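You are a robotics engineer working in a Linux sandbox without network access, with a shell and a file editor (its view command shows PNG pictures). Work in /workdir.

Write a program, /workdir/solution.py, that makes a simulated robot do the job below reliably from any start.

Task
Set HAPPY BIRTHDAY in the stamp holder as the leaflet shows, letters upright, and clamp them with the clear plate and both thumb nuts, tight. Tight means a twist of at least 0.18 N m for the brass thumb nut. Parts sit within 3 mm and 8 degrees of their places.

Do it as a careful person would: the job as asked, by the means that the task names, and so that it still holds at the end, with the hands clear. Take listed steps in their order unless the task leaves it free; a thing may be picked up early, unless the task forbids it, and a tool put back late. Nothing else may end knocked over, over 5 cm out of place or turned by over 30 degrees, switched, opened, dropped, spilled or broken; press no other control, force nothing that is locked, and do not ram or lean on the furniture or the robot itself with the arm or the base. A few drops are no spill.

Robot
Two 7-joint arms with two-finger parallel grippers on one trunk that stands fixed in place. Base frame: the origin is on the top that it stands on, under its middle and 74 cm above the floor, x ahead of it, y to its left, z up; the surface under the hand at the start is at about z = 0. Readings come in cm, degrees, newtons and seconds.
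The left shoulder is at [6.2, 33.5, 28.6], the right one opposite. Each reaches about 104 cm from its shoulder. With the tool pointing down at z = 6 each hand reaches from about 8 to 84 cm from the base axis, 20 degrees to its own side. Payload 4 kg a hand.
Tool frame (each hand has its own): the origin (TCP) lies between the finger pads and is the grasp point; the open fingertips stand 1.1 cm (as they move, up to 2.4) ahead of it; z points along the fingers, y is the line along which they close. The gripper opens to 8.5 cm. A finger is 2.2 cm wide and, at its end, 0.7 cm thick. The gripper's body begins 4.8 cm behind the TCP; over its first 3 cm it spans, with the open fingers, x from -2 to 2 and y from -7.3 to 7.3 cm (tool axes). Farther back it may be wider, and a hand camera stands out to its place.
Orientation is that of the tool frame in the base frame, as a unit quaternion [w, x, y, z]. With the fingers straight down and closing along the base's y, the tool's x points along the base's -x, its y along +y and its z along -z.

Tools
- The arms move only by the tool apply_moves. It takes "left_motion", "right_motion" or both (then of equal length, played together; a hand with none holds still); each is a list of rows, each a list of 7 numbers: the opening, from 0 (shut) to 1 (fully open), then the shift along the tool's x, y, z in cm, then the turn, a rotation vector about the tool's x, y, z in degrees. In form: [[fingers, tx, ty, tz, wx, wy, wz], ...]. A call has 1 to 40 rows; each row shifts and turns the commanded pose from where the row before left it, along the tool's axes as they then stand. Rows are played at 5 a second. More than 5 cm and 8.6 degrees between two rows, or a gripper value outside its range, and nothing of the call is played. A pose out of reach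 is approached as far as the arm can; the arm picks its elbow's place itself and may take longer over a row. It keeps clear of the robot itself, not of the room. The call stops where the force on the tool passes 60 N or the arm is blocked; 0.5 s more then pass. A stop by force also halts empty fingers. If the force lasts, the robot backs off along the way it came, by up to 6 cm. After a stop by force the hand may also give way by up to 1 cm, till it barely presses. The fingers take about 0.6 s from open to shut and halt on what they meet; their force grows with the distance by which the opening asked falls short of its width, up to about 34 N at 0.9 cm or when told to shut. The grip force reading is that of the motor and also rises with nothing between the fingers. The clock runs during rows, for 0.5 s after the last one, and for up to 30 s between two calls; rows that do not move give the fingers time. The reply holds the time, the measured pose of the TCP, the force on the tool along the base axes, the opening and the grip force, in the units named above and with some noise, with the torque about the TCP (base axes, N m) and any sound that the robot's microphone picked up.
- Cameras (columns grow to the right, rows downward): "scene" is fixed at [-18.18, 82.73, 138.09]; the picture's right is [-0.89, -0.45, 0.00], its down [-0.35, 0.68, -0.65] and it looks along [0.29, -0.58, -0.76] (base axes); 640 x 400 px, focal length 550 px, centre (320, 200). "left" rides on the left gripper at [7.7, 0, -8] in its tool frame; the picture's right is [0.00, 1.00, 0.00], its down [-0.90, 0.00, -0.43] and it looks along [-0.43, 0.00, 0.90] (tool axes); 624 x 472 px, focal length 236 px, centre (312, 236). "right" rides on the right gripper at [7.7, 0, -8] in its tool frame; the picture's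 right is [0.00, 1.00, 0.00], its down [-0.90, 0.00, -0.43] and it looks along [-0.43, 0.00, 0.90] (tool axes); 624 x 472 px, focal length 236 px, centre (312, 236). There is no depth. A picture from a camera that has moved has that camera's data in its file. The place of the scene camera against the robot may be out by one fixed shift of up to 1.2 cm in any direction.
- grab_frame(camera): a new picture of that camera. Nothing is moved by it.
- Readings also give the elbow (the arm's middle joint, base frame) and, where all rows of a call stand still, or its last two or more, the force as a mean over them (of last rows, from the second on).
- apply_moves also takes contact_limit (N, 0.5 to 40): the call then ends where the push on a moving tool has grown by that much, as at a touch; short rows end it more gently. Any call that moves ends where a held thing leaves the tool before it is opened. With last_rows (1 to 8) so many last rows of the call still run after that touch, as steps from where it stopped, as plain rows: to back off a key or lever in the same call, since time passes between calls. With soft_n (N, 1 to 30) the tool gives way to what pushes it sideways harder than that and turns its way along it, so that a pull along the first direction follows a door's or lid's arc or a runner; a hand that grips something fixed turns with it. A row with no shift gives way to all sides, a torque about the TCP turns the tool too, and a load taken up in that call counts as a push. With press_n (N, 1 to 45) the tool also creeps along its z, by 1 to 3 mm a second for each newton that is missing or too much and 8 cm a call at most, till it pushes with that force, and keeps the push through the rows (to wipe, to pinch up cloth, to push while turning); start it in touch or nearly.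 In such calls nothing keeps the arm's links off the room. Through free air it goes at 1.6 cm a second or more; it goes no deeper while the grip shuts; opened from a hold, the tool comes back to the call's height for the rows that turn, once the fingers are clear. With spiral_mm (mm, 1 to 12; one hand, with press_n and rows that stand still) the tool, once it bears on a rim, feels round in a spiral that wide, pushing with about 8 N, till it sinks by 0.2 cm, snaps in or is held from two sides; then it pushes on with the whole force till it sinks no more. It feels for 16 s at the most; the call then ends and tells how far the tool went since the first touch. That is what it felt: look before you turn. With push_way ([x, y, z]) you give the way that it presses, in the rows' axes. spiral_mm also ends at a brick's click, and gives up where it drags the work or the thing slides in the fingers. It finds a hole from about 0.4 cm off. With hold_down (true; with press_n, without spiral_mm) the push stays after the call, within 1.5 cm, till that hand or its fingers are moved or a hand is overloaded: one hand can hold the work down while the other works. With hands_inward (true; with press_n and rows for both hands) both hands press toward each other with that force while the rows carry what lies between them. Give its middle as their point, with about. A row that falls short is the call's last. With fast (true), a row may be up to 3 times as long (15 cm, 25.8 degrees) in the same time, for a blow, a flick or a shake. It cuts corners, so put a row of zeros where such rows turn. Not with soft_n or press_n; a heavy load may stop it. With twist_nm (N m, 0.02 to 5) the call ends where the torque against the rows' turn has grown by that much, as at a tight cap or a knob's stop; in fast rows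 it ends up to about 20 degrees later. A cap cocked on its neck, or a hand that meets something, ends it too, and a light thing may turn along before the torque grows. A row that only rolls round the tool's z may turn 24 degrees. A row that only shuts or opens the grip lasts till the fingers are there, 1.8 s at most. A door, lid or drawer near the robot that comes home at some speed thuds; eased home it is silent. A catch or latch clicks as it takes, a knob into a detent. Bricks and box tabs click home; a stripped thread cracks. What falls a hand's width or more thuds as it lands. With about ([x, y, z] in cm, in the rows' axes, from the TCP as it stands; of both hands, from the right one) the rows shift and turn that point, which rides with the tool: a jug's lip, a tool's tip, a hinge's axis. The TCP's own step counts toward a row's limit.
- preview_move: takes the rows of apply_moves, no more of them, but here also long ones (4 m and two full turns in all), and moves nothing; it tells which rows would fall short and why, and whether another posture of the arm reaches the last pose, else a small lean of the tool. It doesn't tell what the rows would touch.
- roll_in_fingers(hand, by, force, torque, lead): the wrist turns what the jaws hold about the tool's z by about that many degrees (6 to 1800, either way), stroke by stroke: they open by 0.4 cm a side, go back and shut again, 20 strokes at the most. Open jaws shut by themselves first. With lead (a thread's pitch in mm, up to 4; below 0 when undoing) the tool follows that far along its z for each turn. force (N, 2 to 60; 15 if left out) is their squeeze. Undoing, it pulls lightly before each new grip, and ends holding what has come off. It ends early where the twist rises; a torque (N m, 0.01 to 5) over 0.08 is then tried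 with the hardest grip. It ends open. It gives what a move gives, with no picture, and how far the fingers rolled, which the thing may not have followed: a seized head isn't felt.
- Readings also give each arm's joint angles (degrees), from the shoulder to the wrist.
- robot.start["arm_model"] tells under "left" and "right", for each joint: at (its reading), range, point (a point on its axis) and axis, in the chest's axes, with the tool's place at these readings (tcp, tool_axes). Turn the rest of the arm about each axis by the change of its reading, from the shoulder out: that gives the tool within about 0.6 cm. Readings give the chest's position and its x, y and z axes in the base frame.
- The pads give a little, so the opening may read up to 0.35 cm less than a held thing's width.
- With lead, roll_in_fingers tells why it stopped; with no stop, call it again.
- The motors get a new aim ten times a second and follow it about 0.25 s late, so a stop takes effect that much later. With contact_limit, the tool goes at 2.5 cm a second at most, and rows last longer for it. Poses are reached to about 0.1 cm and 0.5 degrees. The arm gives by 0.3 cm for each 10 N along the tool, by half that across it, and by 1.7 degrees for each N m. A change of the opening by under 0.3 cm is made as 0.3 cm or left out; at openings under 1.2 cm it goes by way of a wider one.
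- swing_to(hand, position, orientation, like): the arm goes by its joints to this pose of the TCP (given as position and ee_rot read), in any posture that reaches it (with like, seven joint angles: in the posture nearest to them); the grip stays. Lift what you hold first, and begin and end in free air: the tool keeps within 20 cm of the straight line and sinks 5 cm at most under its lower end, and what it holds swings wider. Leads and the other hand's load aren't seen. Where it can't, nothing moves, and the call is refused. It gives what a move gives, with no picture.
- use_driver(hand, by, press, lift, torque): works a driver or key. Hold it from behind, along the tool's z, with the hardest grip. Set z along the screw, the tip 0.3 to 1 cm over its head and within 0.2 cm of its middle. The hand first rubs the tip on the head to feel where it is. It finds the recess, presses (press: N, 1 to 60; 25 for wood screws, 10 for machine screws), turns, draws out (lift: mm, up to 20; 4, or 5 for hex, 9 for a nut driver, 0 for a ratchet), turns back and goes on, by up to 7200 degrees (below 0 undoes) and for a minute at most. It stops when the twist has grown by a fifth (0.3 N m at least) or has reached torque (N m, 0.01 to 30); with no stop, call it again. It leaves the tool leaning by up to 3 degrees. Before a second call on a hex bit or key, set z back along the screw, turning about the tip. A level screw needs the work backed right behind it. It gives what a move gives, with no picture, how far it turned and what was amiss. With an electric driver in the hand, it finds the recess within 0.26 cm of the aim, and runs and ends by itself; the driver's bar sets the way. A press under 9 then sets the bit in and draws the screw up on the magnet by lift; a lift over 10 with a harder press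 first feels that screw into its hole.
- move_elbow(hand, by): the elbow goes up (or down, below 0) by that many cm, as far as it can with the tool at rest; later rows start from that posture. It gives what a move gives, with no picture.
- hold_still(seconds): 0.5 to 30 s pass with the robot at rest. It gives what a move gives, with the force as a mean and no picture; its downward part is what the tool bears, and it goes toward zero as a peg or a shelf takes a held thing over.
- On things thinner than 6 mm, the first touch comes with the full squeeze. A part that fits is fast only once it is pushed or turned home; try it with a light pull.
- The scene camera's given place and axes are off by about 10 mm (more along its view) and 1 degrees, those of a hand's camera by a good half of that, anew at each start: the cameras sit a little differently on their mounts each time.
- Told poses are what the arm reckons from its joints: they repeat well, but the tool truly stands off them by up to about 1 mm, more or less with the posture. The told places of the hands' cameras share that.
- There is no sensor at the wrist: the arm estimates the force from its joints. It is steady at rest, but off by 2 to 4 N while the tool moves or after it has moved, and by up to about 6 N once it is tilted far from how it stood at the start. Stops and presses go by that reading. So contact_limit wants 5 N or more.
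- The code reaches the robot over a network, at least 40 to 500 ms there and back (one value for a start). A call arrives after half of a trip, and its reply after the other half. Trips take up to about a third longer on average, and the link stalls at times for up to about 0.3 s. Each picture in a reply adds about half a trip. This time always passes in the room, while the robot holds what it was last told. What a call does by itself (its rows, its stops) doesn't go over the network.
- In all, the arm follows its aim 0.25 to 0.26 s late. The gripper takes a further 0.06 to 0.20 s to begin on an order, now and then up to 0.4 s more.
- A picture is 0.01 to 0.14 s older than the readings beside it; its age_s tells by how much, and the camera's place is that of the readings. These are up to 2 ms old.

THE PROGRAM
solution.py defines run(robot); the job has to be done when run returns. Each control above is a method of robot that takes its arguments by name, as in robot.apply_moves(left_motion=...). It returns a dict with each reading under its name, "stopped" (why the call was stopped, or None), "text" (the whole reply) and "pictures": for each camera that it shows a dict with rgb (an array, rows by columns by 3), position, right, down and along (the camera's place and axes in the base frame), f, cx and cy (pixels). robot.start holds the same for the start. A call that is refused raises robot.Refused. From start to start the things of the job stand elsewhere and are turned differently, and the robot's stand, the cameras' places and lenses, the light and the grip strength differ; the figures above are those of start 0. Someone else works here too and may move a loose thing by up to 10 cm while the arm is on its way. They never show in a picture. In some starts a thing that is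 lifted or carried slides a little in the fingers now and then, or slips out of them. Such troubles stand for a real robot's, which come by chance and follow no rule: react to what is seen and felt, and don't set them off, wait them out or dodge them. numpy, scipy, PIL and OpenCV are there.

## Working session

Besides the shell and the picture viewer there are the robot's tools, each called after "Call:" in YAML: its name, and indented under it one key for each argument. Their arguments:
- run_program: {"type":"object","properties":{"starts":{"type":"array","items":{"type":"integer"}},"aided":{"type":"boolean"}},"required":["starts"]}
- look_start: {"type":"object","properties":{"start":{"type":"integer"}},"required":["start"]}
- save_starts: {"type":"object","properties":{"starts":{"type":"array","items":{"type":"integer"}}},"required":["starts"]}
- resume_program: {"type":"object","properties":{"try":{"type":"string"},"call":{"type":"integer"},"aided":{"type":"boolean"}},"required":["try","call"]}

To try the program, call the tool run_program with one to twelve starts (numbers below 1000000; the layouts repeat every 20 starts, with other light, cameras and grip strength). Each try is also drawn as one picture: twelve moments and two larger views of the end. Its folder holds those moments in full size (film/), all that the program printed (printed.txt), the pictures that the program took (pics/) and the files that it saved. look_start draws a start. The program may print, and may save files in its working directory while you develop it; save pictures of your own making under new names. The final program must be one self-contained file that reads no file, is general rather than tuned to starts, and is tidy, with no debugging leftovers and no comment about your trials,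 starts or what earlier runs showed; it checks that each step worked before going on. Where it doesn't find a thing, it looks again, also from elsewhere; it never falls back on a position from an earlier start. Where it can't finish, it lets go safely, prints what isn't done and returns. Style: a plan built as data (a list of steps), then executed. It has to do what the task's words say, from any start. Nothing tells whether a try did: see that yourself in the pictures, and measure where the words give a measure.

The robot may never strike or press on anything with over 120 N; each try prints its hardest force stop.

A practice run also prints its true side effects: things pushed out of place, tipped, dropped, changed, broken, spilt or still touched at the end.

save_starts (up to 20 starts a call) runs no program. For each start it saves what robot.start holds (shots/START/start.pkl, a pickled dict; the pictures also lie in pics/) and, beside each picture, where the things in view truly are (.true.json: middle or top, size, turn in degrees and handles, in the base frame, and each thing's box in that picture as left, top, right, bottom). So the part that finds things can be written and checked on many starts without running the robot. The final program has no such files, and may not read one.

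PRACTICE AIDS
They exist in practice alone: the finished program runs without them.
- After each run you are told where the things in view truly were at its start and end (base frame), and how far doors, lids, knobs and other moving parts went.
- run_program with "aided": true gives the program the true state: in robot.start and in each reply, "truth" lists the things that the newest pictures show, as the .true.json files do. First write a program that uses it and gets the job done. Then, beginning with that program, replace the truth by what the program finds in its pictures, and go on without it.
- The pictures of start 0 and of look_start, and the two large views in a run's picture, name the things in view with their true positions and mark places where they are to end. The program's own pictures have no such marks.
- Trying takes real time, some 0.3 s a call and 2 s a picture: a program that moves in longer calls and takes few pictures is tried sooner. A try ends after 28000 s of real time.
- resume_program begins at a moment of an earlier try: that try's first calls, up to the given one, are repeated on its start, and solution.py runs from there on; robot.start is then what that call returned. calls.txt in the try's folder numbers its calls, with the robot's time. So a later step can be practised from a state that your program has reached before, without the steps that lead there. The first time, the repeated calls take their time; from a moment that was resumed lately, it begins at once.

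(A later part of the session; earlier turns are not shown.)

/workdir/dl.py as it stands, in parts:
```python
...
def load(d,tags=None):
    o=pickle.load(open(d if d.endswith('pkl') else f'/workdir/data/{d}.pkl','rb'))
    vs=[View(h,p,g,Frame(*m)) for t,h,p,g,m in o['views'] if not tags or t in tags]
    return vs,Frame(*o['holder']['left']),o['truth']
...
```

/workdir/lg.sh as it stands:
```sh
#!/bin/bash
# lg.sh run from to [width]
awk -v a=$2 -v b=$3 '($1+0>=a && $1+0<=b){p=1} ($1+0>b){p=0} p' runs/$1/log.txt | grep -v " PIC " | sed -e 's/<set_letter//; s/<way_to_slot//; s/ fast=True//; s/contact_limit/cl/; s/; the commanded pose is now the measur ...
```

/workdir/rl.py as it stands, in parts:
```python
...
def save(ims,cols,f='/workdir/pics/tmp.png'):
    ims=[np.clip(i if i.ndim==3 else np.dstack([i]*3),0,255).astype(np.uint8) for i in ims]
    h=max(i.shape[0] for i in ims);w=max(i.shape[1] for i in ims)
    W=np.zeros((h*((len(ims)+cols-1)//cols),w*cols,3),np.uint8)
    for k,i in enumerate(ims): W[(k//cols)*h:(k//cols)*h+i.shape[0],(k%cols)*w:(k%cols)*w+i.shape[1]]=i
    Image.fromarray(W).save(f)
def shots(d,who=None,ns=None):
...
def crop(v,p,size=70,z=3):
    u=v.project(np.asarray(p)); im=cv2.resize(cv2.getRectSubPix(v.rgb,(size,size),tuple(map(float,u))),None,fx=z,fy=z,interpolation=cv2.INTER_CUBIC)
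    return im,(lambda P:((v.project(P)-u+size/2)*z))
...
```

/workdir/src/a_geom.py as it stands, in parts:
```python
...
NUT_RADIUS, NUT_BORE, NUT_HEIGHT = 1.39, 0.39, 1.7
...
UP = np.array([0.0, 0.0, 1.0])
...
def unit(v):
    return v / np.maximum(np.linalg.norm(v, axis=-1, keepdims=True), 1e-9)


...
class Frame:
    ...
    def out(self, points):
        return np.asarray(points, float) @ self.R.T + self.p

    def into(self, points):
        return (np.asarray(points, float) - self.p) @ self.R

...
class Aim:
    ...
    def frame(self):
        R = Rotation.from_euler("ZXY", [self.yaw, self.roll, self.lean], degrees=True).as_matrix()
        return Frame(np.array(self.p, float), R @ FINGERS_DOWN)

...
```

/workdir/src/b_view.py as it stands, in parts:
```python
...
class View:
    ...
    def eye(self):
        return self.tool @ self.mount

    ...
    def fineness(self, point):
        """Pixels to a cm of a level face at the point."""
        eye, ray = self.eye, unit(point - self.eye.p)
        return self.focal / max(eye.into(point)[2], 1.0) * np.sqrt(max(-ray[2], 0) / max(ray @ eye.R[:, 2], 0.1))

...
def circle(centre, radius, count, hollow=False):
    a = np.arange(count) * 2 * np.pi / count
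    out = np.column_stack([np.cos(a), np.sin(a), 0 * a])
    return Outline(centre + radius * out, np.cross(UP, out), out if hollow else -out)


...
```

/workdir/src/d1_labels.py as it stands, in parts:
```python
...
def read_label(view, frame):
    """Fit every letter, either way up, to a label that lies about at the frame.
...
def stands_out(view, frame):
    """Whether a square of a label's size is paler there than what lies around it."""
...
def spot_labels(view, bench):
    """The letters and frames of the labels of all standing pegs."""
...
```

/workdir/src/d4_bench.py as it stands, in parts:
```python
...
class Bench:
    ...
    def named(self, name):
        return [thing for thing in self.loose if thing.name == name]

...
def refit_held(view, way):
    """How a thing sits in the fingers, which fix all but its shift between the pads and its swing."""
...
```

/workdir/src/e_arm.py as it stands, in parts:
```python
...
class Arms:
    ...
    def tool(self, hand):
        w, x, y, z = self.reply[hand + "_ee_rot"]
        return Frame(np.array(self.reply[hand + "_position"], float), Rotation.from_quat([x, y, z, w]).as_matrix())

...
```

Call:
run_program:
  starts: [0,1,6,11,5,18,4,13]
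  aided: true

```text
start 0: the program ran to its end; ended at 950 s after 480 calls; force stops 0; side effects: none; picture: runs/015_start0/film.png
truly, at the start (base frame, cm): letter h peg middle [43.3, 11.2, 3.5], turned 52.0 degrees; letter a peg middle [48.4, -28.8, 3.5], turned 177.0 degrees; letter p peg middle [42.1, 7.0, 3.5], turned -93.0 degrees; letter p peg middle [41.3, -38.2, 3.5], turned 57.0 degrees; letter y peg middle [37.4, 21.4, 3.5], turned -169.0 degrees; letter b peg middle [37.7, -23.5, 3.5], turned -60.0 degrees; letter i peg middle [51.0, 11.1, 1.3], turned -1.0 degrees; letter r peg middle [46.1, -22.4, 3.5], turned 33.0 degrees; letter t peg middle [37.7, 7.1, 3.5], turned -100.0 degrees; letter h peg middle [39.8, -41.6, 3.5], turned 153.0 degrees; letter d peg middle [31.1, 25.5, 3.5], turned 164.0 degrees; letter a peg middle [33.1, -6.7, 3.5], turned -52.0 degrees; letter y peg middle [30.7, -27.4, 3.5], turned -50.0 degrees; clamp plate middle [38.5, -7.0, 4.0], turned -90.0 degrees; brass thumb nut middle [46.8, -5.3, 2.4], turned -175.0 degrees; brass thumb nut middle [46.7, -12.4, 2.4], turned -154.0 degrees
truly, at the end (base frame, cm): letter h peg middle [28.8, -3.0, 3.6], turned -90.0 degrees; letter a peg middle [25.1, -12.1, 3.6], turned -90.0 degrees; letter p peg middle [28.9, -7.0, 3.6], turned -90.0 degrees; letter p peg middle [28.9, -9.1, 3.6], turned -90.0 degrees; letter y peg middle [28.9, -11.0, 3.6], turned -90.0 degrees; letter b peg middle [25.1, 0.0, 3.6], turned -90.0 degrees; letter i peg middle [25.0, -2.0, 3.6], turned -90.0 degrees; letter r peg middle [25.1, -4.1, 3.6], turned -90.0 degrees; letter t peg middle [25.1, -6.0, 3.6], turned -90.0 degrees; letter h peg middle [25.1, -8.0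, 3.6], turned -90.0 degrees; letter d peg middle [25.0, -10.0, 3.6], turned -90.0 degrees; letter a peg middle [28.8, -5.1, 3.6], turned -90.0 degrees; letter y peg middle [25.1, -14.1, 3.6], turned -90.0 degrees; clamp plate middle [27.0, -7.0, 7.2], turned -90.0 degrees; brass thumb nut middle [27.0, -16.8, 7.0], turned -117.0 degrees; brass thumb nut middle [27.0, 2.8, 6.9], turned 116.0 degrees
seen 0.83 0.1 0.0; seen 0.89 2.9 2.9; [384] run the right nut down to just over the plate: the nut is no longer where it was seen
seen 0.92 0.3 0.0; seen 0.89 5.7 5.3; seen 0.86 3.2 2.9; seen 0.83 6.3 6.1; seen 0.94 5.5 5.3; seen 0.89 6.2 5.6; seen 0.89 6.4 6.1; seen 0.94 6.3 6.2; seen 0.94 6.0 5.6; seen 0.92 6.0 5.6; done, t=950 cpu=36

start 1: the program ran to its end; ended at 1025 s after 484 calls; force stops 0; side effects: none; picture: runs/015_start1/film.png
truly, at the start (base frame, cm): letter h peg middle [36.1, 14.2, 3.5], turned -75.0 degrees; letter a peg middle [45.8, -23.5, 2.5], turned 2.0 degrees; letter p peg middle [31.8, 6.9, 3.5], turned 161.0 degrees; letter p peg middle [26.9, -52.7, 0.8], turned 137.0 degrees; letter y peg middle [23.0, 28.7, 3.5], turned -149.0 degrees; letter b peg middle [33.6, -26.7, 3.5], turned -155.0 degrees; letter i peg middle [41.0, 21.7, 3.5], turned -174.0 degrees; letter r peg middle [40.3, -10.3, 3.5], turned 45.0 degrees; letter t peg middle [24.2, 6.4, 3.5], turned 162.0 degrees; letter h peg middle [26.5, -42.6, 3.5], turned -166.0 degrees; letter d peg middle [34.5, 19.0, 3.5], turned -131.0 degrees; letter a peg middle [41.6, -2.9, 3.5], turned -57.0 degrees; letter y peg middle [37.8, -25.6, 3.5], turned -159.0 degrees; clamp plate middle [33.5, -7.0, 4.0], turned -90.0 degrees; brass thumb nut middle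 [41.6, 14.7, 2.4], turned 108.0 degrees; brass thumb nut middle [41.6, -17.3, 2.4], turned -64.0 degrees
truly, at the end (base frame, cm): letter h peg middle [23.8, -3.0, 3.6], turned -90.0 degrees; letter a peg middle [20.0, -12.1, 3.6], turned -90.0 degrees; letter p peg middle [23.9, -7.0, 3.6], turned -90.0 degrees; letter p peg middle [23.9, -9.1, 3.6], turned -90.0 degrees; letter y peg middle [20.0, -14.0, 3.6], turned -90.0 degrees; letter b peg middle [20.0, 0.0, 3.6], turned -90.0 degrees; letter i peg middle [20.1, -2.1, 3.6], turned 90.0 degrees; letter r peg middle [20.0, -4.1, 3.6], turned -90.0 degrees; letter t peg middle [20.1, -6.0, 3.6], turned -90.0 degrees; letter h peg middle [20.1, -8.0, 3.6], turned -91.0 degrees; letter d peg middle [20.0, -10.0, 3.6], turned -90.0 degrees; letter a peg middle [23.9, -5.0, 3.6], turned -90.0 degrees; letter y peg middle [23.8, -11.1, 3.6], turned -90.0 degrees; clamp plate middle [21.9, -7.0, 7.2], turned -90.0 degrees; brass thumb nut middle [21.9, 2.8, 6.9], turned 30.0 degrees; brass thumb nut middle [22.0, -16.8, 7.0], turned -1.0 degrees
seen 0.92 -0.2 0.0; seen 0.92 3.1 2.9; seen 0.94 0.2 0.0; seen 0.86 5.6 5.3; seen 0.81 3.2 2.9; seen 0.92 6.3 6.1; seen 0.92 5.3 5.3; seen 0.89 6.1 5.6; seen 0.86 6.5 6.1; seen 0.86 6.3 6.2; seen 0.92 5.8 5.6; seen 0.89 5.5 5.6; done, t=1025 cpu=37

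start 6: the program ran to its end; ended at 1070 s after 429 calls; force stops 0; side effects: none; picture: runs/015_start6/film.png
truly, at the start (base frame, cm): letter h peg middle [33.1, 0.6, 3.5], turned -44.0 degrees; letter a peg middle [47.3, -22.5, 3.5], turned 16.0 degrees; letter p peg middle [45.2, 14.6, 3.5], turned 29.0 degrees; letter p peg middle [29.5, -33.0, 3.5], turned -30.0 degrees; letter y peg middle [31.5, 34.4, 2.3], turned -169.0 degrees; letter b peg middle [27.5, -18.6, 3.7], turned -90.0 degrees; letter i peg middle [25.6, 36.5, 3.5], turned 87.0 degrees; letter r peg middle [32.9, 8.8, 3.5], turned -94.0 degrees; letter t peg middle [44.8, 1.8, 3.5], turned 120.0 degrees; letter h peg middle [48.5, -10.5, 3.5], turned 57.0 degrees; letter d peg middle [37.6, 33.4, 3.5], turned -19.0 degrees; letter a peg middle [46.2, 23.9, 3.5], turned 163.0 degrees; letter y peg middle [43.6, -8.0, 3.5], turned -16.0 degrees; clamp plate middle [38.5, 3.0, 4.0], turned -90.0 degrees; brass thumb nut middle [43.5, 18.5, 2.4], turned 94.0 degrees; brass thumb nut middle [38.6, -17.2, 2.4], turned -179.0 degrees
truly, at the end (base frame, cm): letter h peg middle [28.8, 7.1, 3.6], turned -90.0 degrees; letter a peg middle [25.1, -2.0, 3.6], turned -90.0 degrees; letter p peg middle [28.9, 3.1, 3.6], turned -90.0 degrees; letter p peg middle [28.8, 1.1, 3.6], turned -90.0 degrees; letter y peg middle [25.1, -4.0, 3.6], turned -90.0 degrees; letter b peg middle [25.1, 10.0, 3.6], turned -90.0 degrees; letter i peg middle [25.0, 8.1, 3.6], turned -90.0 degrees; letter r peg middle [25.1, 6.1, 3.6], turned -90.0 degrees; letter t peg middle [25.0, 4.1, 3.6], turned -90.0 degrees; letter h peg middle [25.0, 2.1, 3.6], turned -90.0 degrees; letter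 d peg middle [25.0, 0.1, 3.6], turned -90.0 degrees; letter a peg middle [28.8, 5.0, 3.6], turned -90.0 degrees; letter y peg middle [28.9, -1.0, 3.6], turned -90.0 degrees; clamp plate middle [26.9, 3.1, 7.2], turned -90.0 degrees; brass thumb nut middle [27.0, 12.9, 6.9], turned 6.0 degrees; brass thumb nut middle [26.9, -6.7, 7.0], turned -113.0 degrees
seen 0.89 -0.0 0.0; seen 0.97 2.7 2.9; seen 0.94 0.2 0.0; seen 0.83 5.3 5.3; seen 0.83 2.9 2.9; seen 0.89 6.2 6.2; seen 0.92 5.6 5.3; seen 0.92 5.8 5.8; seen 0.92 6.0 6.2; seen 0.89 5.9 6.3; seen 0.94 6.0 5.8; seen 0.94 6.2 5.9; done, t=1069 cpu=34

start 11: the program ran to its end; ended at 931 s after 398 calls; force stops 0; side effects: none; picture: runs/015_start11/film.png
truly, at the start (base frame, cm): letter h peg middle [32.9, 11.3, 3.5], turned 174.0 degrees; letter a peg middle [37.5, -38.4, 3.5], turned -131.0 degrees; letter p peg middle [26.4, 11.6, 2.3], turned -171.0 degrees; letter p peg middle [25.9, -35.0, 3.5], turned 39.0 degrees; letter y peg middle [35.6, 27.8, 3.5], turned 13.0 degrees; letter b peg middle [41.6, -15.0, 3.5], turned 105.0 degrees; letter i peg middle [35.6, 35.9, 3.5], turned 145.0 degrees; letter r peg middle [41.9, -5.9, 3.5], turned 62.0 degrees; letter t peg middle [36.9, 17.0, 3.5], turned 69.0 degrees; letter h peg middle [37.3, -26.8, 3.5], turned -161.0 degrees; letter d peg middle [26.8, 37.8, 3.5], turned -5.0 degrees; letter a peg middle [41.4, 5.6, 3.5], turned 33.0 degrees; letter y peg middle [25.7, -22.2, 3.5], turned 137.0 degrees; clamp plate middle [33.5, -2.0, 4.0], turned -90.0 degrees; brass thumb nut middle [41.3, 14.0, 2.4], turned 79.0 degrees; brass thumb nut middle [33.4, -20.4, 2.4], turned 28.0 degrees
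truly, at the end (base frame, cm): letter h peg middle [23.8, 2.0, 3.6], turned -90.0 degrees; letter a peg middle [23.9, 0.0, 3.6], turned -90.0 degrees; letter p peg middle [23.9, -4.0, 3.6], turned -90.0 degrees; letter p peg middle [23.9, -1.9, 3.6], turned -90.0 degrees; letter y peg middle [23.8, -6.0, 3.6], turned -90.0 degrees; letter b peg middle [20.1, 5.0, 3.6], turned -90.0 degrees; letter i peg middle [20.1, 3.0, 3.6], turned 90.0 degrees; letter r peg middle [20.1, 1.0, 3.6], turned -90.0 degrees; letter t peg middle [20.1, -1.0, 3.6], turned -90.0 degrees; letter h peg middle [20.1, -3.0, 3.6], turned -90.0 degrees; letter d peg middle [20.1, -5.0, 3.6], turned -90.0 degrees; letter a peg middle [20.1, -7.0, 3.6], turned -90.0 degrees; letter y peg middle [20.1, -9.0, 3.6], turned -90.0 degrees; clamp plate middle [22.0, -2.0, 7.2], turned -90.0 degrees; brass thumb nut middle [21.9, 7.8, 6.9], turned -27.0 degrees; brass thumb nut middle [22.0, -11.8, 7.0], turned 92.0 degrees
[287] start the left nut: the left hand did not get where it was sent: it fell short
seen 0.89 -0.4 0.0; seen 0.92 2.9 2.9; seen 0.97 0.1 0.0; seen 0.86 5.6 5.3; seen 0.86 3.0 2.9; seen 0.86 6.3 6.1; seen 0.92 5.5 5.3; seen 0.94 6.1 5.6; seen 0.81 6.3 6.1; seen 0.86 6.0 6.3; seen 0.92 5.9 5.6; seen 0.94 6.0 5.6; done, t=931 cpu=28

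start 5: the program ran to its end; ended at 979 s after 365 calls; force stops 0; side effects: none; picture: runs/015_start5/film.png
truly, at the start (base frame, cm): letter h peg middle [41.1, 27.7, 3.5], turned -149.0 degrees; letter a peg middle [49.9, -16.6, 2.0], turned -179.0 degrees; letter p peg middle [43.8, 10.1, 3.5], turned -127.0 degrees; letter p peg middle [26.3, -27.8, 3.5], turned -121.0 degrees; letter y peg middle [37.6, 40.7, 3.5], turned 158.0 degrees; letter b peg middle [46.2, -1.1, 3.5], turned -128.0 degrees; letter i peg middle [40.9, 38.8, 3.5], turned -33.0 degrees; letter r peg middle [33.7, -5.5, 3.5], turned -54.0 degrees; letter t peg middle [26.1, 21.7, 3.5], turned 8.0 degrees; letter h peg middle [40.8, -16.1, 3.5], turned 25.0 degrees; letter d peg middle [43.7, 33.6, 3.5], turned -151.0 degrees; letter a peg middle [44.4, 13.6, 3.5], turned 156.0 degrees; letter y peg middle [27.5, -9.0, 3.7], turned -90.0 degrees; clamp plate middle [38.5, 8.0, 4.0], turned -90.0 degrees; brass thumb nut middle [46.9, 24.6, 2.4], turned -167.0 degrees; brass thumb nut middle [46.8, -12.4, 2.4], turned -154.0 degrees
truly, at the end (base frame, cm): letter h peg middle [25.0, 7.0, 3.6], turned -91.0 degrees; letter a peg middle [25.0, 3.1, 3.6], turned -91.0 degrees; letter p peg middle [28.8, 8.0, 3.6], turned -91.0 degrees; letter p peg middle [28.8, 6.0, 3.6], turned -91.0 degrees; letter y peg middle [25.0, 1.0, 3.6], turned -91.0 degrees; letter b peg middle [25.2, 15.0, 3.6], turned -91.0 degrees; letter i peg middle [25.2, 13.1, 3.6], turned -91.0 degrees; letter r peg middle [25.1, 11.1, 3.6], turned -90.0 degrees; letter t peg middle [25.1, 9.0, 3.6], turned -91.0 degrees; letter h peg middle [28.9, 12.0, 3.6], turned -91.0 degrees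; letter d peg middle [25.0, 5.0, 3.6], turned -91.0 degrees; letter a peg middle [28.9, 10.1, 3.6], turned -91.0 degrees; letter y peg middle [28.8, 4.0, 3.6], turned -91.0 degrees; clamp plate middle [26.9, 8.1, 7.2], turned -91.0 degrees; brass thumb nut middle [27.1, 17.8, 6.9], turned 136.0 degrees; brass thumb nut middle [26.8, -1.8, 6.9], turned -118.0 degrees
seen 0.86 0.1 0.0; seen 0.86 2.9 2.9; seen 0.86 0.6 0.0; seen 0.81 5.3 5.3; seen 0.86 3.0 2.9; seen 0.92 6.1 6.0; seen 0.83 6.1 5.3; seen 0.89 6.2 5.6; seen 0.81 6.2 6.0; seen 0.86 6.0 6.3; seen 0.83 6.5 5.6; seen 0.83 6.4 5.7; done, t=979 cpu=24

start 18: the program ran to its end; ended at 820 s after 356 calls; force stops 0; side effects: none; picture: runs/015_start18/film.png
truly, at the start (base frame, cm): letter h peg middle [33.1, 10.5, 3.5], turned 28.0 degrees; letter a peg middle [25.9, -32.5, 3.5], turned 106.0 degrees; letter p peg middle [30.0, 19.0, 3.5], turned -177.0 degrees; letter p peg middle [39.6, -22.2, 3.5], turned -175.0 degrees; letter y peg middle [41.4, 31.8, 3.5], turned -11.0 degrees; letter b peg middle [45.7, -7.3, 3.5], turned 137.0 degrees; letter i peg middle [31.5, 33.2, 3.5], turned -26.0 degrees; letter r peg middle [32.9, -2.2, 3.5], turned -157.0 degrees; letter t peg middle [33.2, 7.3, 3.5], turned 110.0 degrees; letter h peg middle [39.4, -30.3, 3.5], turned 15.0 degrees; letter d peg middle [30.9, 27.1, 3.5], turned -169.0 degrees; letter a peg middle [43.9, 16.2, 3.5], turned 101.0 degrees; letter y peg middle [40.9, -18.0, 3.5], turned 11.0 degrees; clamp plate middle [38.5, 3.0, 4.0], turned -90.0 degrees; brass thumb nut middle [46.5, 10.6, 2.4], turned -87.0 degrees; brass thumb nut middle [46.3, -17.1, 2.4], turned 158.0 degrees
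truly, at the end (base frame, cm): letter h peg middle [28.8, 7.1, 3.6], turned -91.0 degrees; letter a peg middle [25.0, -2.0, 3.6], turned -91.0 degrees; letter p peg middle [28.8, 1.1, 3.6], turned -90.0 degrees; letter p peg middle [28.9, 3.1, 3.6], turned -91.0 degrees; letter y peg middle [28.8, -0.9, 3.6], turned -90.0 degrees; letter b peg middle [25.1, 10.1, 3.6], turned -90.0 degrees; letter i peg middle [25.2, 8.1, 3.6], turned -90.0 degrees; letter r peg middle [25.0, 6.1, 3.6], turned -90.0 degrees; letter t peg middle [25.0, 4.1, 3.6], turned -91.0 degrees; letter h peg middle [25.0, 2.1, 3.6], turned -91.0 degrees; letter d peg middle [25.1, 0.0, 3.6], turned -90.0 degrees; letter a peg middle [28.9, 5.1, 3.6], turned -90.0 degrees; letter y peg middle [25.0, -3.9, 3.6], turned -90.0 degrees; clamp plate middle [26.9, 3.1, 7.2], turned -90.0 degrees; brass thumb nut middle [27.0, 12.8, 6.9], turned -170.0 degrees; brass thumb nut middle [26.9, -6.8, 7.0], turned -142.0 degrees
seen 0.92 0.0 0.0; seen 0.97 2.6 2.9; seen 0.97 0.3 0.0; seen 0.86 5.3 5.3; seen 0.89 3.0 2.9; seen 0.97 6.3 6.1; seen 0.92 5.6 5.3; seen 0.92 6.0 5.6; seen 0.83 6.2 6.1; seen 0.86 6.0 6.2; seen 0.92 5.8 5.6; seen 0.92 6.0 5.7; done, t=820 cpu=24

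start 4: the program ran to its end; ended at 908 s after 384 calls; force stops 0; side effects: none; picture: runs/015_start4/film.png
truly, at the start (base frame, cm): letter h peg middle [25.7, 16.8, 3.5], turned 95.0 degrees; letter a peg middle [42.6, -25.9, 3.5], turned 94.0 degrees; letter p peg middle [27.6, 11.8, 3.5], turned -68.0 degrees; letter p peg middle [34.1, -26.9, 3.5], turned -136.0 degrees; letter y peg middle [22.0, 32.8, 3.5], turned 54.0 degrees; letter b peg middle [28.5, -16.1, 3.5], turned 89.0 degrees; letter i peg middle [32.9, 37.0, 3.5], turned 171.0 degrees; letter r peg middle [32.0, -19.8, 3.5], turned 178.0 degrees; letter t peg middle [38.0, 11.7, 3.5], turned -44.0 degrees; letter h peg middle [38.3, -37.0, 3.5], turned -161.0 degrees; letter d peg middle [25.4, 30.3, 3.5], turned -70.0 degrees; letter a peg middle [28.3, 5.3, 3.5], turned 105.0 degrees; letter y peg middle [39.0, -13.3, 3.5], turned 36.0 degrees; clamp plate middle [33.5, -2.0, 4.0], turned -90.0 degrees; brass thumb nut middle [33.5, 16.0, 2.4], turned 75.0 degrees; brass thumb nut middle [40.4, -8.1, 2.4], turned -97.0 degrees
truly, at the end (base frame, cm): letter h peg middle [20.0, -2.9, 3.6], turned -91.0 degrees; letter a peg middle [23.8, 0.0, 3.6], turned -90.0 degrees; letter p peg middle [23.9, -1.9, 3.6], turned -90.0 degrees; letter p peg middle [23.8, -3.9, 3.6], turned -90.0 degrees; letter y peg middle [20.0, -8.9, 3.6], turned -90.0 degrees; letter b peg middle [20.1, 5.1, 3.6], turned -90.0 degrees; letter i peg middle [20.1, 3.1, 3.6], turned 89.0 degrees; letter r peg middle [20.1, 1.1, 3.6], turned -90.0 degrees; letter t peg middle [20.1, -0.9, 3.6], turned -91.0 degrees; letter h peg middle [23.8, 2.0, 3.6], turned -90.0 degrees; letter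 d peg middle [20.1, -4.9, 3.6], turned -91.0 degrees; letter a peg middle [20.1, -6.9, 3.6], turned -91.0 degrees; letter y peg middle [23.8, -5.9, 3.6], turned -90.0 degrees; clamp plate middle [22.0, -2.0, 7.2], turned -90.0 degrees; brass thumb nut middle [21.9, -11.8, 7.0], turned -159.0 degrees; brass thumb nut middle [22.0, 7.8, 6.9], turned 149.0 degrees
seen 0.94 -0.4 0.0; seen 0.92 2.8 2.9; seen 0.97 0.3 0.0; seen 0.92 5.6 5.3; seen 0.78 2.3 2.9; seen 0.92 6.2 6.3; seen 0.97 5.6 5.3; seen 0.86 5.8 5.6; seen 0.89 6.3 6.3; seen 0.92 6.2 6.7; seen 0.94 5.7 5.6; seen 0.97 5.7 5.6; done, t=908 cpu=25

start 13: the program ran to its end; ended at 473 s after 364 calls; force stops 0; side effects: none; picture: runs/015_start13/film.png
truly, at the start (base frame, cm): letter h peg middle [33.7, 18.2, 3.5], turned 18.0 degrees; letter a peg middle [24.2, -32.0, 3.5], turned -170.0 degrees; letter p peg middle [22.5, 20.0, 3.7], turned -90.0 degrees; letter p peg middle [34.1, -27.6, 3.5], turned 64.0 degrees; letter y peg middle [30.0, 42.7, 3.5], turned 15.0 degrees; letter b peg middle [41.6, -2.5, 3.5], turned -123.0 degrees; letter i peg middle [22.2, 37.2, 3.5], turned 170.0 degrees; letter r peg middle [41.9, -12.1, 3.5], turned 174.0 degrees; letter t peg middle [26.0, 18.5, 3.5], turned 2.0 degrees; letter h peg middle [37.8, -23.3, 3.5], turned -121.0 degrees; letter d peg middle [35.5, 39.9, 3.5], turned -154.0 degrees; letter a peg middle [39.7, 24.8, 3.5], turned 110.0 degrees; letter y peg middle [22.5, -14.0, 3.7], turned -90.0 degrees; clamp plate middle [33.5, 3.0, 4.0], turned -90.0 degrees; brass thumb nut middle [41.7, 9.0, 2.4], turned -115.0 degrees; brass thumb nut middle [40.4, 2.5, 2.4], turned 172.0 degrees
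truly, at the end (base frame, cm): letter h peg middle [24.0, 7.0, 3.6], turned -90.0 degrees; letter a peg middle [20.2, -2.0, 3.6], turned -90.0 degrees; letter p peg middle [24.0, 1.0, 3.6], turned -90.0 degrees; letter p peg middle [24.0, 3.0, 3.6], turned -90.0 degrees; letter y peg middle [30.0, 42.7, 3.5], turned 15.0 degrees; letter b peg middle [20.2, 10.0, 3.6], turned -90.0 degrees; letter i peg middle [20.1, 8.0, 3.6], turned -90.0 degrees; letter r peg middle [20.2, 5.9, 3.6], turned -91.0 degrees; letter t peg middle [20.2, 4.0, 3.6], turned -90.0 degrees; letter h peg middle [20.2, 2.0, 3.6], turned -90.0 degrees; letter d peg middle [20.1, -0.1, 3.6], turned -90.0 degrees; letter a peg middle [23.9, 5.0, 3.6], turned -90.0 degrees; letter y peg middle [24.0, -1.1, 3.6], turned -90.0 degrees; clamp plate middle [33.5, 3.0, 4.0], turned -90.0 degrees; brass thumb nut middle [41.7, 9.0, 2.4], turned -115.0 degrees; brass thumb nut middle [40.4, 2.5, 2.4], turned 172.0 degrees
[231] set letter 13, Y: the Y is no longer where it was seen
[235] set letter 13, Y: the Y is no longer where it was seen
[253] set letter 13, Y: the Y is no longer where it was seen
[274] set letter 13, Y: the Y is no longer where it was seen
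[292] set letter 13, Y: the Y is no longer where it was seen
[310] set letter 13, Y: the Y is no longer where it was seen
[328] set letter 13, Y: the Y is no longer where it was seen
[346] set letter 13, Y: the Y is no longer where it was seen
Not done: set letter 13, Y
```

```bash
cd /workdir; grep "look<take" runs/015_start13/log.txt | tail -9; ./lg.sh 015_start13 229 240 200; cat > t_hv.py <<'E'
from rl import *
ims=[]
for s in shots(sys.argv[1],ns=list(map(int,sys.argv[3:]))):
    v=s.view
    for t in s.bench.named(sys.argv[2]):
        print(s.n,np.round(t.frame.p,2),round(t.frame.yaw),'fine',v.fineness(t.frame.p),'steep',unit(v.eye.p-t.frame.p)[2],'stands',stands_out(v,t.frame),[(l,round(m,2)) for l,f,m in [read_label(v,t.frame)]],[(l,np.round(f.p,1).tolist()) for l,f in spot_labels(v,s.bench)])
        ims+= [v.rgb,crop(v,t.frame.p,110,4)[0]]
save(ims,2)
E
python3 t_hv.py 015_start13 Y $(grep "look<take" runs/015_start13/log.txt | tail -2 | cut -d' ' -f1)
```

```text
222 PIC right look<look<take<set_letter 58
235 PIC left look<look<take<set_aside<way_to_slot<set_letter 61
253 PIC left look<look<take<set_aside<way_to_slot<set_letter 67
274 PIC left look<look<take<set_aside<way_to_slot<set_letter 73
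292 PIC left look<look<take<set_aside<way_to_slot<set_letter 79
310 PIC left look<look<take<set_aside<way_to_slot<set_letter 85
328 PIC left look<look<take<set_aside<way_to_slot<set_letter 91
346 PIC left look<look<take<set_aside<way_to_slot<set_letter 97
364 PIC left look<look<take<set_aside<way_to_slot<set_letter 103
229 t351.7 mv grip<release right=1 -> [20.15, -1.93, 6.44] y90.1 l20.0 r0.2 g2.59 F [-1.3, 0.4, 0.8]  J 54 42 -25 106 25 58 -4
230 t353.3 mv release right=5 -> [20.21, -1.96, 11.26] y89.9 l20.0 r0.2 g2.59 F [-2.4, 0.7, 0.4]  J 53 37 -27 104 22 65 -1
== set letter 13, Y try 0 after call 231 cpu 18
232 t357.1 mv park<take<set_aside right=12 -> [39.01, -35.04, 16.24] y70.0 l0.1 r-0.1 g2.59 F [-1.1, 0.7, 0.4]  J -17 16 -16 120 6 46 67
234 t359.8 mv travel<take<set_aside left=10 -> [30.15, 42.84, 10.29] y15.9 l9.9 r0.1 g2.59 F [1.0, 0.4, 0.6]  J 16 27 50 129 -25 46 36
-- trouble
== set letter 13, Y try 1 after call 235 cpu 19
237 t363.2 mv travel<survey<find left=13 -> [34.04, 4.94, 16.23] y-89.9 l-0.1 r0.1 g8.50 F [0.3, 1.0, 1.3]  J 59 22 19 109 -10 50 55
240 t365.2 mv travel<survey<find left=5 -> [34.01, 15.02, 16.23] y-89.8 l-0.1 r-0.1 g8.50 F [1.1, -0.4, -0.1]  J 51 15 23 120 -8 46 67
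346 [30.02 42.68  5.52] 106 fine 14.315961098144061 steep 0.7522250684877486 stands False [('Y', np.float64(0.22))] []
364 [30.03 42.67  5.52] 105 fine 14.29714728362312 steep 0.7530182373945766 stands False [('Y', np.float64(0.21))] []
```

View /workdir/pics/tmp.png

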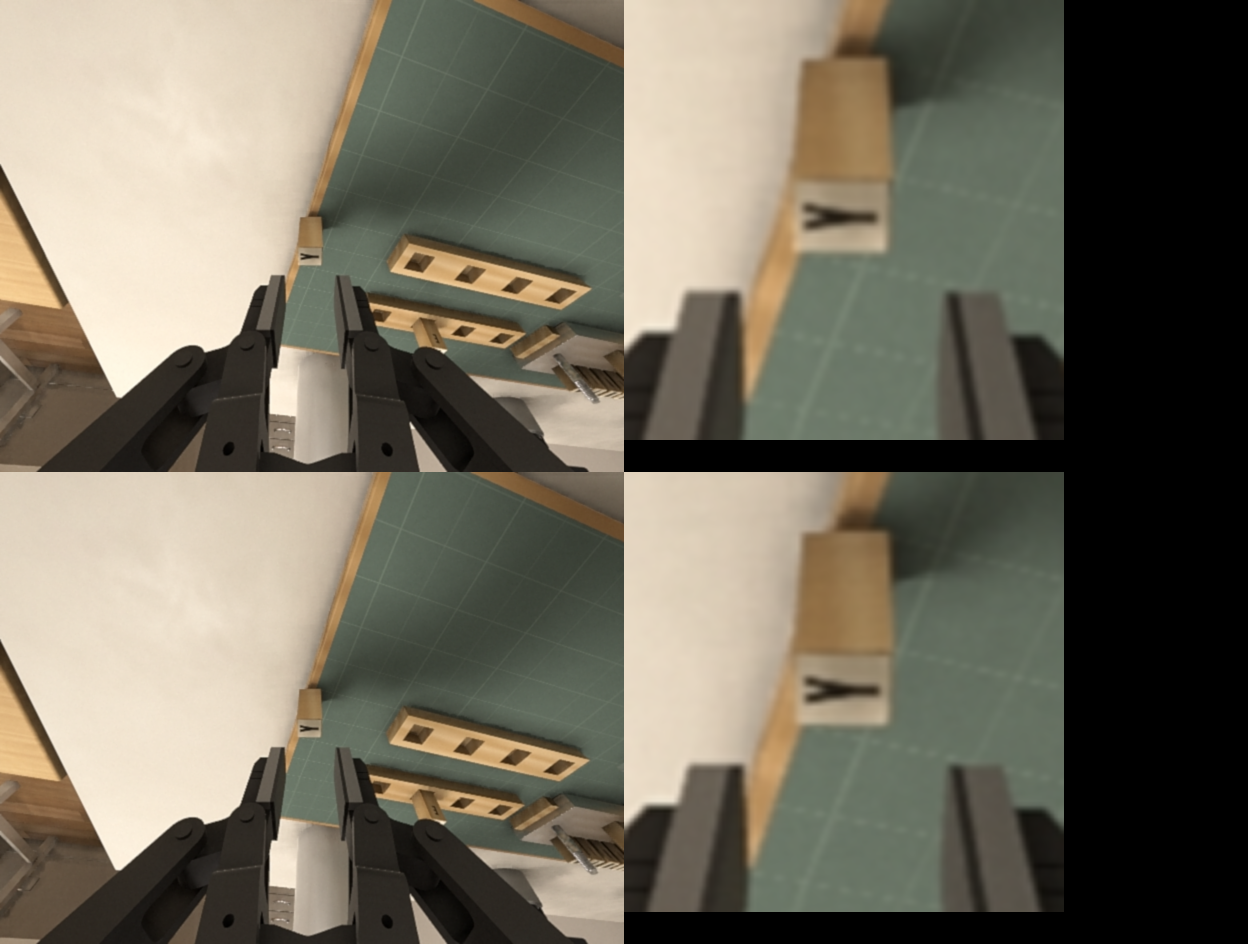

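```bash
cd /workdir && ./lg.sh 015_start11 284 300 260; grep "look<take" runs/013_start7/log.txt | head -12 | cut -d' ' -f1 | tr '\n' ' '; grep -n -B3 "trouble" runs/013_start7/log.txt | head -8 | cut -c1-160
```

```text
284 t446.7 mv lower<seat<lay_plate right=13 cl=7 -> [22.11, -2.03, 9.19] y90.3 l0.3 r0.2 g1.80 F [0.9, 0.4, -0.7] STOP 13: touch J 67 25 6 122 -4 33 32
285 t447.7 mv grip<release<lay_plate right=1 -> [22.16, -1.96, 9.19] y90.3 l0.0 r-0.2 g3.38 F [0.7, 0.7, -0.4]  J 67 25 6 122 -4 33 32
286 t449.2 mv release<lay_plate right=4 -> [22.1, -2.04, 12.63] y90.3 l0.0 r-0.3 g3.38 F [-0.6, 0.7, 0.1]  J 67 21 6 120 -3 39 31
== start the left nut try 0 after call 287 cpu 23
288 t452.7 mv park<take<start_nut<turn_nut right=11 -> [39.11, -40.06, 15.96] y70.2 l-0.3 r0.2 g3.38 F [0.5, -0.3, -1.1]  J 9 17 27 120 -11 46 94
290 t454.9 mv travel<take<start_nut<turn_nut left=7 -> [41.22, 13.95, 7.64] y-90.1 l-0.0 r-0.2 g4.00 F [-0.3, 1.4, -0.5]  J 29 32 1 114 -1 35 62
292 t457.3 mv take<start_nut<turn_nut left=5 cl=9 -> [41.25, 13.99, 4.15] y-90.1 l-0.0 r-0.2 g4.00 F [-0.2, 0.8, -0.5]  J 28 36 0 115 0 29 62
293 t458.3 mv grip<take<start_nut<turn_nut left=1 -> [41.25, 13.99, 4.17] y-90.1 l-0.0 r-0.2 g2.74 F [-0.1, 1.0, 0.2]  J 28 36 0 115 0 29 62
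294 t459.8 mv take<start_nut<turn_nut left=3 cl=20 -> [41.34, 13.92, 6.33] y-90.1 l-0.0 r-0.2 g2.74 F [-0.5, 0.1, -0.7]  J 28 33 0 114 0 33 62
295 t462.6 mv travel<bring<start_nut<turn_nut left=11 -> [21.88, 7.85, 11.87] y-90.1 l-0.1 r0.1 g2.74 F [-0.8, -0.3, -1.7]  J 54 17 -4 129 2 34 30
297 t465.1 mv lower<seat<start_nut<turn_nut left=9 cl=7 -> [22.08, 7.62, 10.24] y-89.6 l-0.1 r0.1 g2.59 F [0.1, 0.2, -1.3] STOP 7: touch J 54 20 -4 130 3 30 29
298 t482.9 mv feel<seat<start_nut<turn_nut left=3 press_n=8 spiral_mm=3 push_way=[-0.0, 0.0, 1.0] -> [21.85, 7.76, 9.42] y-90.6 l-0.8 r0.3 g2.56 F [6.0, -10.2, 6.2] the left tool went since the first touch: [-0.15, 0.05, -0.03] J 53 20 -5 132 4 27 29
299 t484.3 mv grip<release<start_nut<turn_nut left=1 -> [21.86, 7.77, 9.4] y-90.6 l-0.7 r0.2 g3.96 F [0.8, 0.1, -0.6]  J 53 20 -5 132 4 27 29
300 t485.8 mv release<start_nut<turn_nut left=4 -> [21.54, 8.44, 12.4] y-90.6 l-0.3 r0.0 g3.96 F [-0.2, 1.2, -0.5]  J 52 15 -6 130 3 34 30
-- trouble
== start the left nut try 1 after call 300 cpu 24
69 82 94 107 121 134 147 165 178 191 203 215 130-144 t210.7 mv park<take<set_aside<way_to_slot<set_letter right=13 fast=True -> [39.32, -39.85, 16.1] y70.4 l0.1 r-0.1 g2.07 F [0.8, 1.2, -0.2]  J -2 16 12 1
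131-146 t213.4 mv travel<take<set_aside<way_to_slot<set_letter left=10 fast=True -> [23.46, 35.87, 10.78] y-5.4 l20.0 r-0.1 g2.61 F [-1.0, 0.6, 0.6]  J 16 21 25
132-147 PIC left look<look<take<set_aside<way_to_slot<set_letter 40
133:-- trouble
--
336-356 t796.6 mv lower<seat<start_nut<turn_nut right=9 contact_limit=7 -> [21.79, -11.75, 11.47] y-60.7 l-0.1 r0.1 g2.79 F [1.4, -0.3, 0.9] stopped in row 3 (r
337-357 t814.5 mv feel<seat<start_nut<turn_nut right=3 press_n=8 spiral_mm=3 push_way=[-0.0, 0.0, 1.0] -> [22.06, -11.64, 10.66] y-60.7 l-0.3 r-0.6 g2.76 F [1.6
338-358 t815.3 mv seat<start_nut<turn_nut right=1 -> [22.04, -11.8, 11.23] y-59.8 l-0.3 r-0.6 g2.76 F [0.9, 0.9, 0.2]  J 82 16 36 135 -17 33 -92
```

```bash
cd /workdir && cat > t_hn.py <<'E'
from rl import *
ims=[]
for d in sorted(glob.glob('runs/015*')):
  d=os.path.basename(d)
  for s in shots(d,'bring<start_nut'):
    v=s.view; f=v.tool@s.load.held
    h=refit_held(v,s.load); g=v.tool@h
    tr=[t for t in s.truth if 'nut' in t['name']] if s.truth else []
    tp=min((np.array(t['middle']) for t in tr),key=lambda p:np.linalg.norm(p-f.p)) if tr else None
    print(d,s.n,v.hand,'held',np.round(s.load.held.p,2),'refit',np.round(h.p,2),'truth',None if tp is None else np.round(v.tool.into(tp+0.85*UP),2),'gap',v.gap)
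    im,to=crop(v,f.p,90,3)
    for fr,c in ((f,(255,0,0)),(g,(0,255,0))):
        for q in to(fr.out(circle(np.zeros(3),NUT_RADIUS,24).points)): cv2.circle(im,tuple(np.round(q).astype(int).tolist()),1,c,-1)
    ims.append(im)
save(ims,5)
E
python3 t_hn.py; grep -c "feel" runs/015*/log.txt; grep "feel<" runs/015*/log.txt | cut -c1-90
```

```text
runs/015_start0/log.txt:0
runs/015_start1/log.txt:1
runs/015_start11/log.txt:3
runs/015_start13/log.txt:1
runs/015_start18/log.txt:0
runs/015_start4/log.txt:0
runs/015_start5/log.txt:0
runs/015_start6/log.txt:1
runs/015_start1/log.txt:413 t694.4 mv feel<seat<start_nut<turn_nut right=3 press_n=8 spira
runs/015_start11/log.txt:225 t341.2 mv feel<seat<set_letter right=3 press_n=8 spiral_mm=3 
runs/015_start11/log.txt:251 t390.7 mv feel<seat<set_letter left=3 press_n=8 spiral_mm=3 p
runs/015_start11/log.txt:298 t482.9 mv feel<seat<start_nut<turn_nut left=3 press_n=8 spira
runs/015_start13/log.txt:176 t261.2 mv feel<seat<set_letter right=3 press_n=8 spiral_mm=3 
runs/015_start6/log.txt:178 t306.7 mv feel<seat<set_letter right=3 press_n=8 spiral_mm=3 pTraceback (most recent call last):
  File "/workdir/t_hn.py", line 9, in <module>
    tp=min((np.array(t['middle']) for t in tr),key=lambda p:np.linalg.norm(p-f.p)) if tr else None
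       ~~~^^^^^^^^^^^^^^^^^^^^^^^^^^^^^^^^^^^^^^^^^^^^^^^^^^^^^^^^^^^^^^^^^^^^^^^^
  File "/workdir/t_hn.py", line 9, in <genexpr>
    tp=min((np.array(t['middle']) for t in tr),key=lambda p:np.linalg.norm(p-f.p)) if tr else None
                     ~^^^^^^^^^^
KeyError: 'middle'
```

View /workdir/pics/tmp.png

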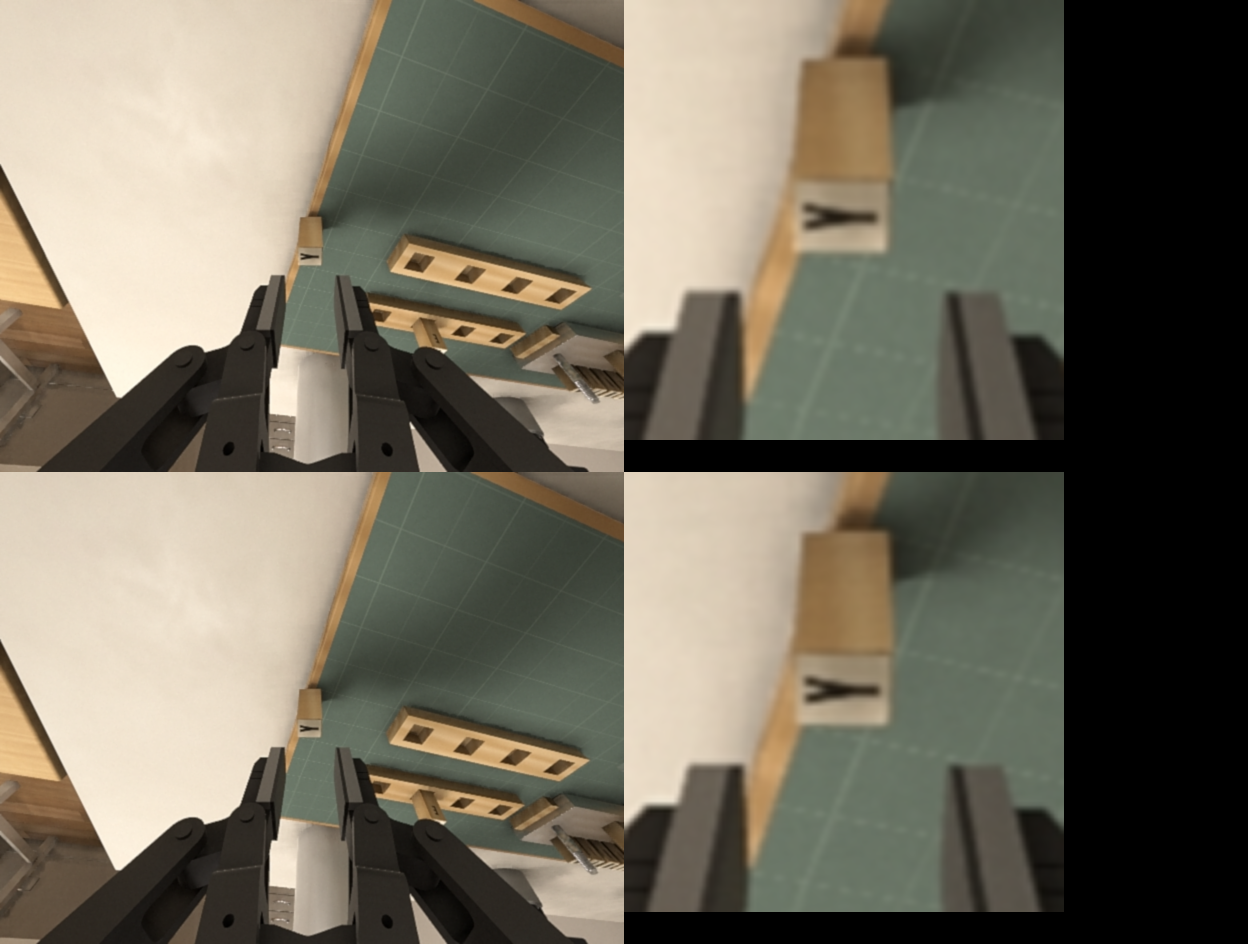

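```bash
cd /workdir && cat t_tr.py | head -12; python3 - <<'E'
import pickle
M=pickle.load(open('runs/015_start11/meta.pkl','rb'))['meta']
print([t for t in M[-5]['truth'] if 'nut' in t['name']][:1])
E
```

```text
from rl import *
d=sys.argv[1]; name=sys.argv[2]; last=None
for s in shots(d):
    T=[(t['centre'],t['yaw'],t['tilt']) for t in s.truth if name in t['name']]
    if T!=last and T: print(s.n,s.view.hand[0],s.who[:30],T)
    last=T or last
[{'name': 'brass thumb nut', 'centre': [21.9, 7.8, 6.9], 'size': [2.8, 2.8, 1.7], 'yaw': -26.0, 'tilt': 0, 'foot_top_z': [6.1, 7.8]}]
```

```bash
cd /workdir && sed -i "s/t\['middle'\]/t['centre']/" t_hn.py && python3 t_hn.py
```

```text
015_start0 363 left held [-0.01  0.    1.01] refit [-0.   -0.01  1.01] truth [-0.03 -0.06  1.02] gap 2.6
015_start0 412 left held [0.03 0.   1.02] refit [ 0.05 -0.01  0.98] truth [ 0.06 -0.03  1.08] gap 2.75
015_start1 382 left held [-0.01  0.    1.08] refit [-0.01 -0.02  1.06] truth [-0.06 -0.03  1.04] gap 2.59
015_start1 411 right held [-0.1   0.    1.14] refit [-0.05  0.01  1.1 ] truth [ 0.04 -0.06  1.13] gap 2.59
015_start11 296 left held [0.03 0.   0.98] refit [ 0.03 -0.03  0.99] truth [ 0.01 -0.03  1.03] gap 2.74
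015_start11 326 right held [-0.09  0.    1.12] refit [-0.15  0.02  1.15] truth [-0.18  0.    1.09] gap 2.59
015_start18 259 left held [-0.02  0.    1.07] refit [ 0.04 -0.01  0.99] truth [-0.1  -0.06  1.01] gap 2.71
015_start18 288 right held [0.06 0.   1.02] refit [ 0.09 -0.03  1.06] truth [-0.   -0.01  1.1 ] gap 2.61
015_start4 281 left held [-0.05  0.    1.05] refit [0.06 0.   0.96] truth [-0.01  0.04  0.99] gap 2.76
015_start4 311 left held [-0.1   0.    1.01] refit [0.02 0.01 0.93] truth [-0.    0.03  0.91] gap 2.59
015_start5 268 left held [0.05 0.   1.  ] refit [0.05 0.   1.02] truth [0.01 0.06 0.94] gap 2.81
015_start5 297 right held [-0.01  0.    1.  ] refit [-0.02 -0.    1.  ] truth [-0.11  0.15  1.02] gap 2.55
015_start6 328 left held [0.03 0.   1.07] refit [0.06 0.01 1.05] truth [-0.06  0.02  1.05] gap 2.81
015_start6 357 right held [-0.03  0.    1.04] refit [0.04 0.01 1.06] truth [0.05 0.13 1.09] gap 2.81
```

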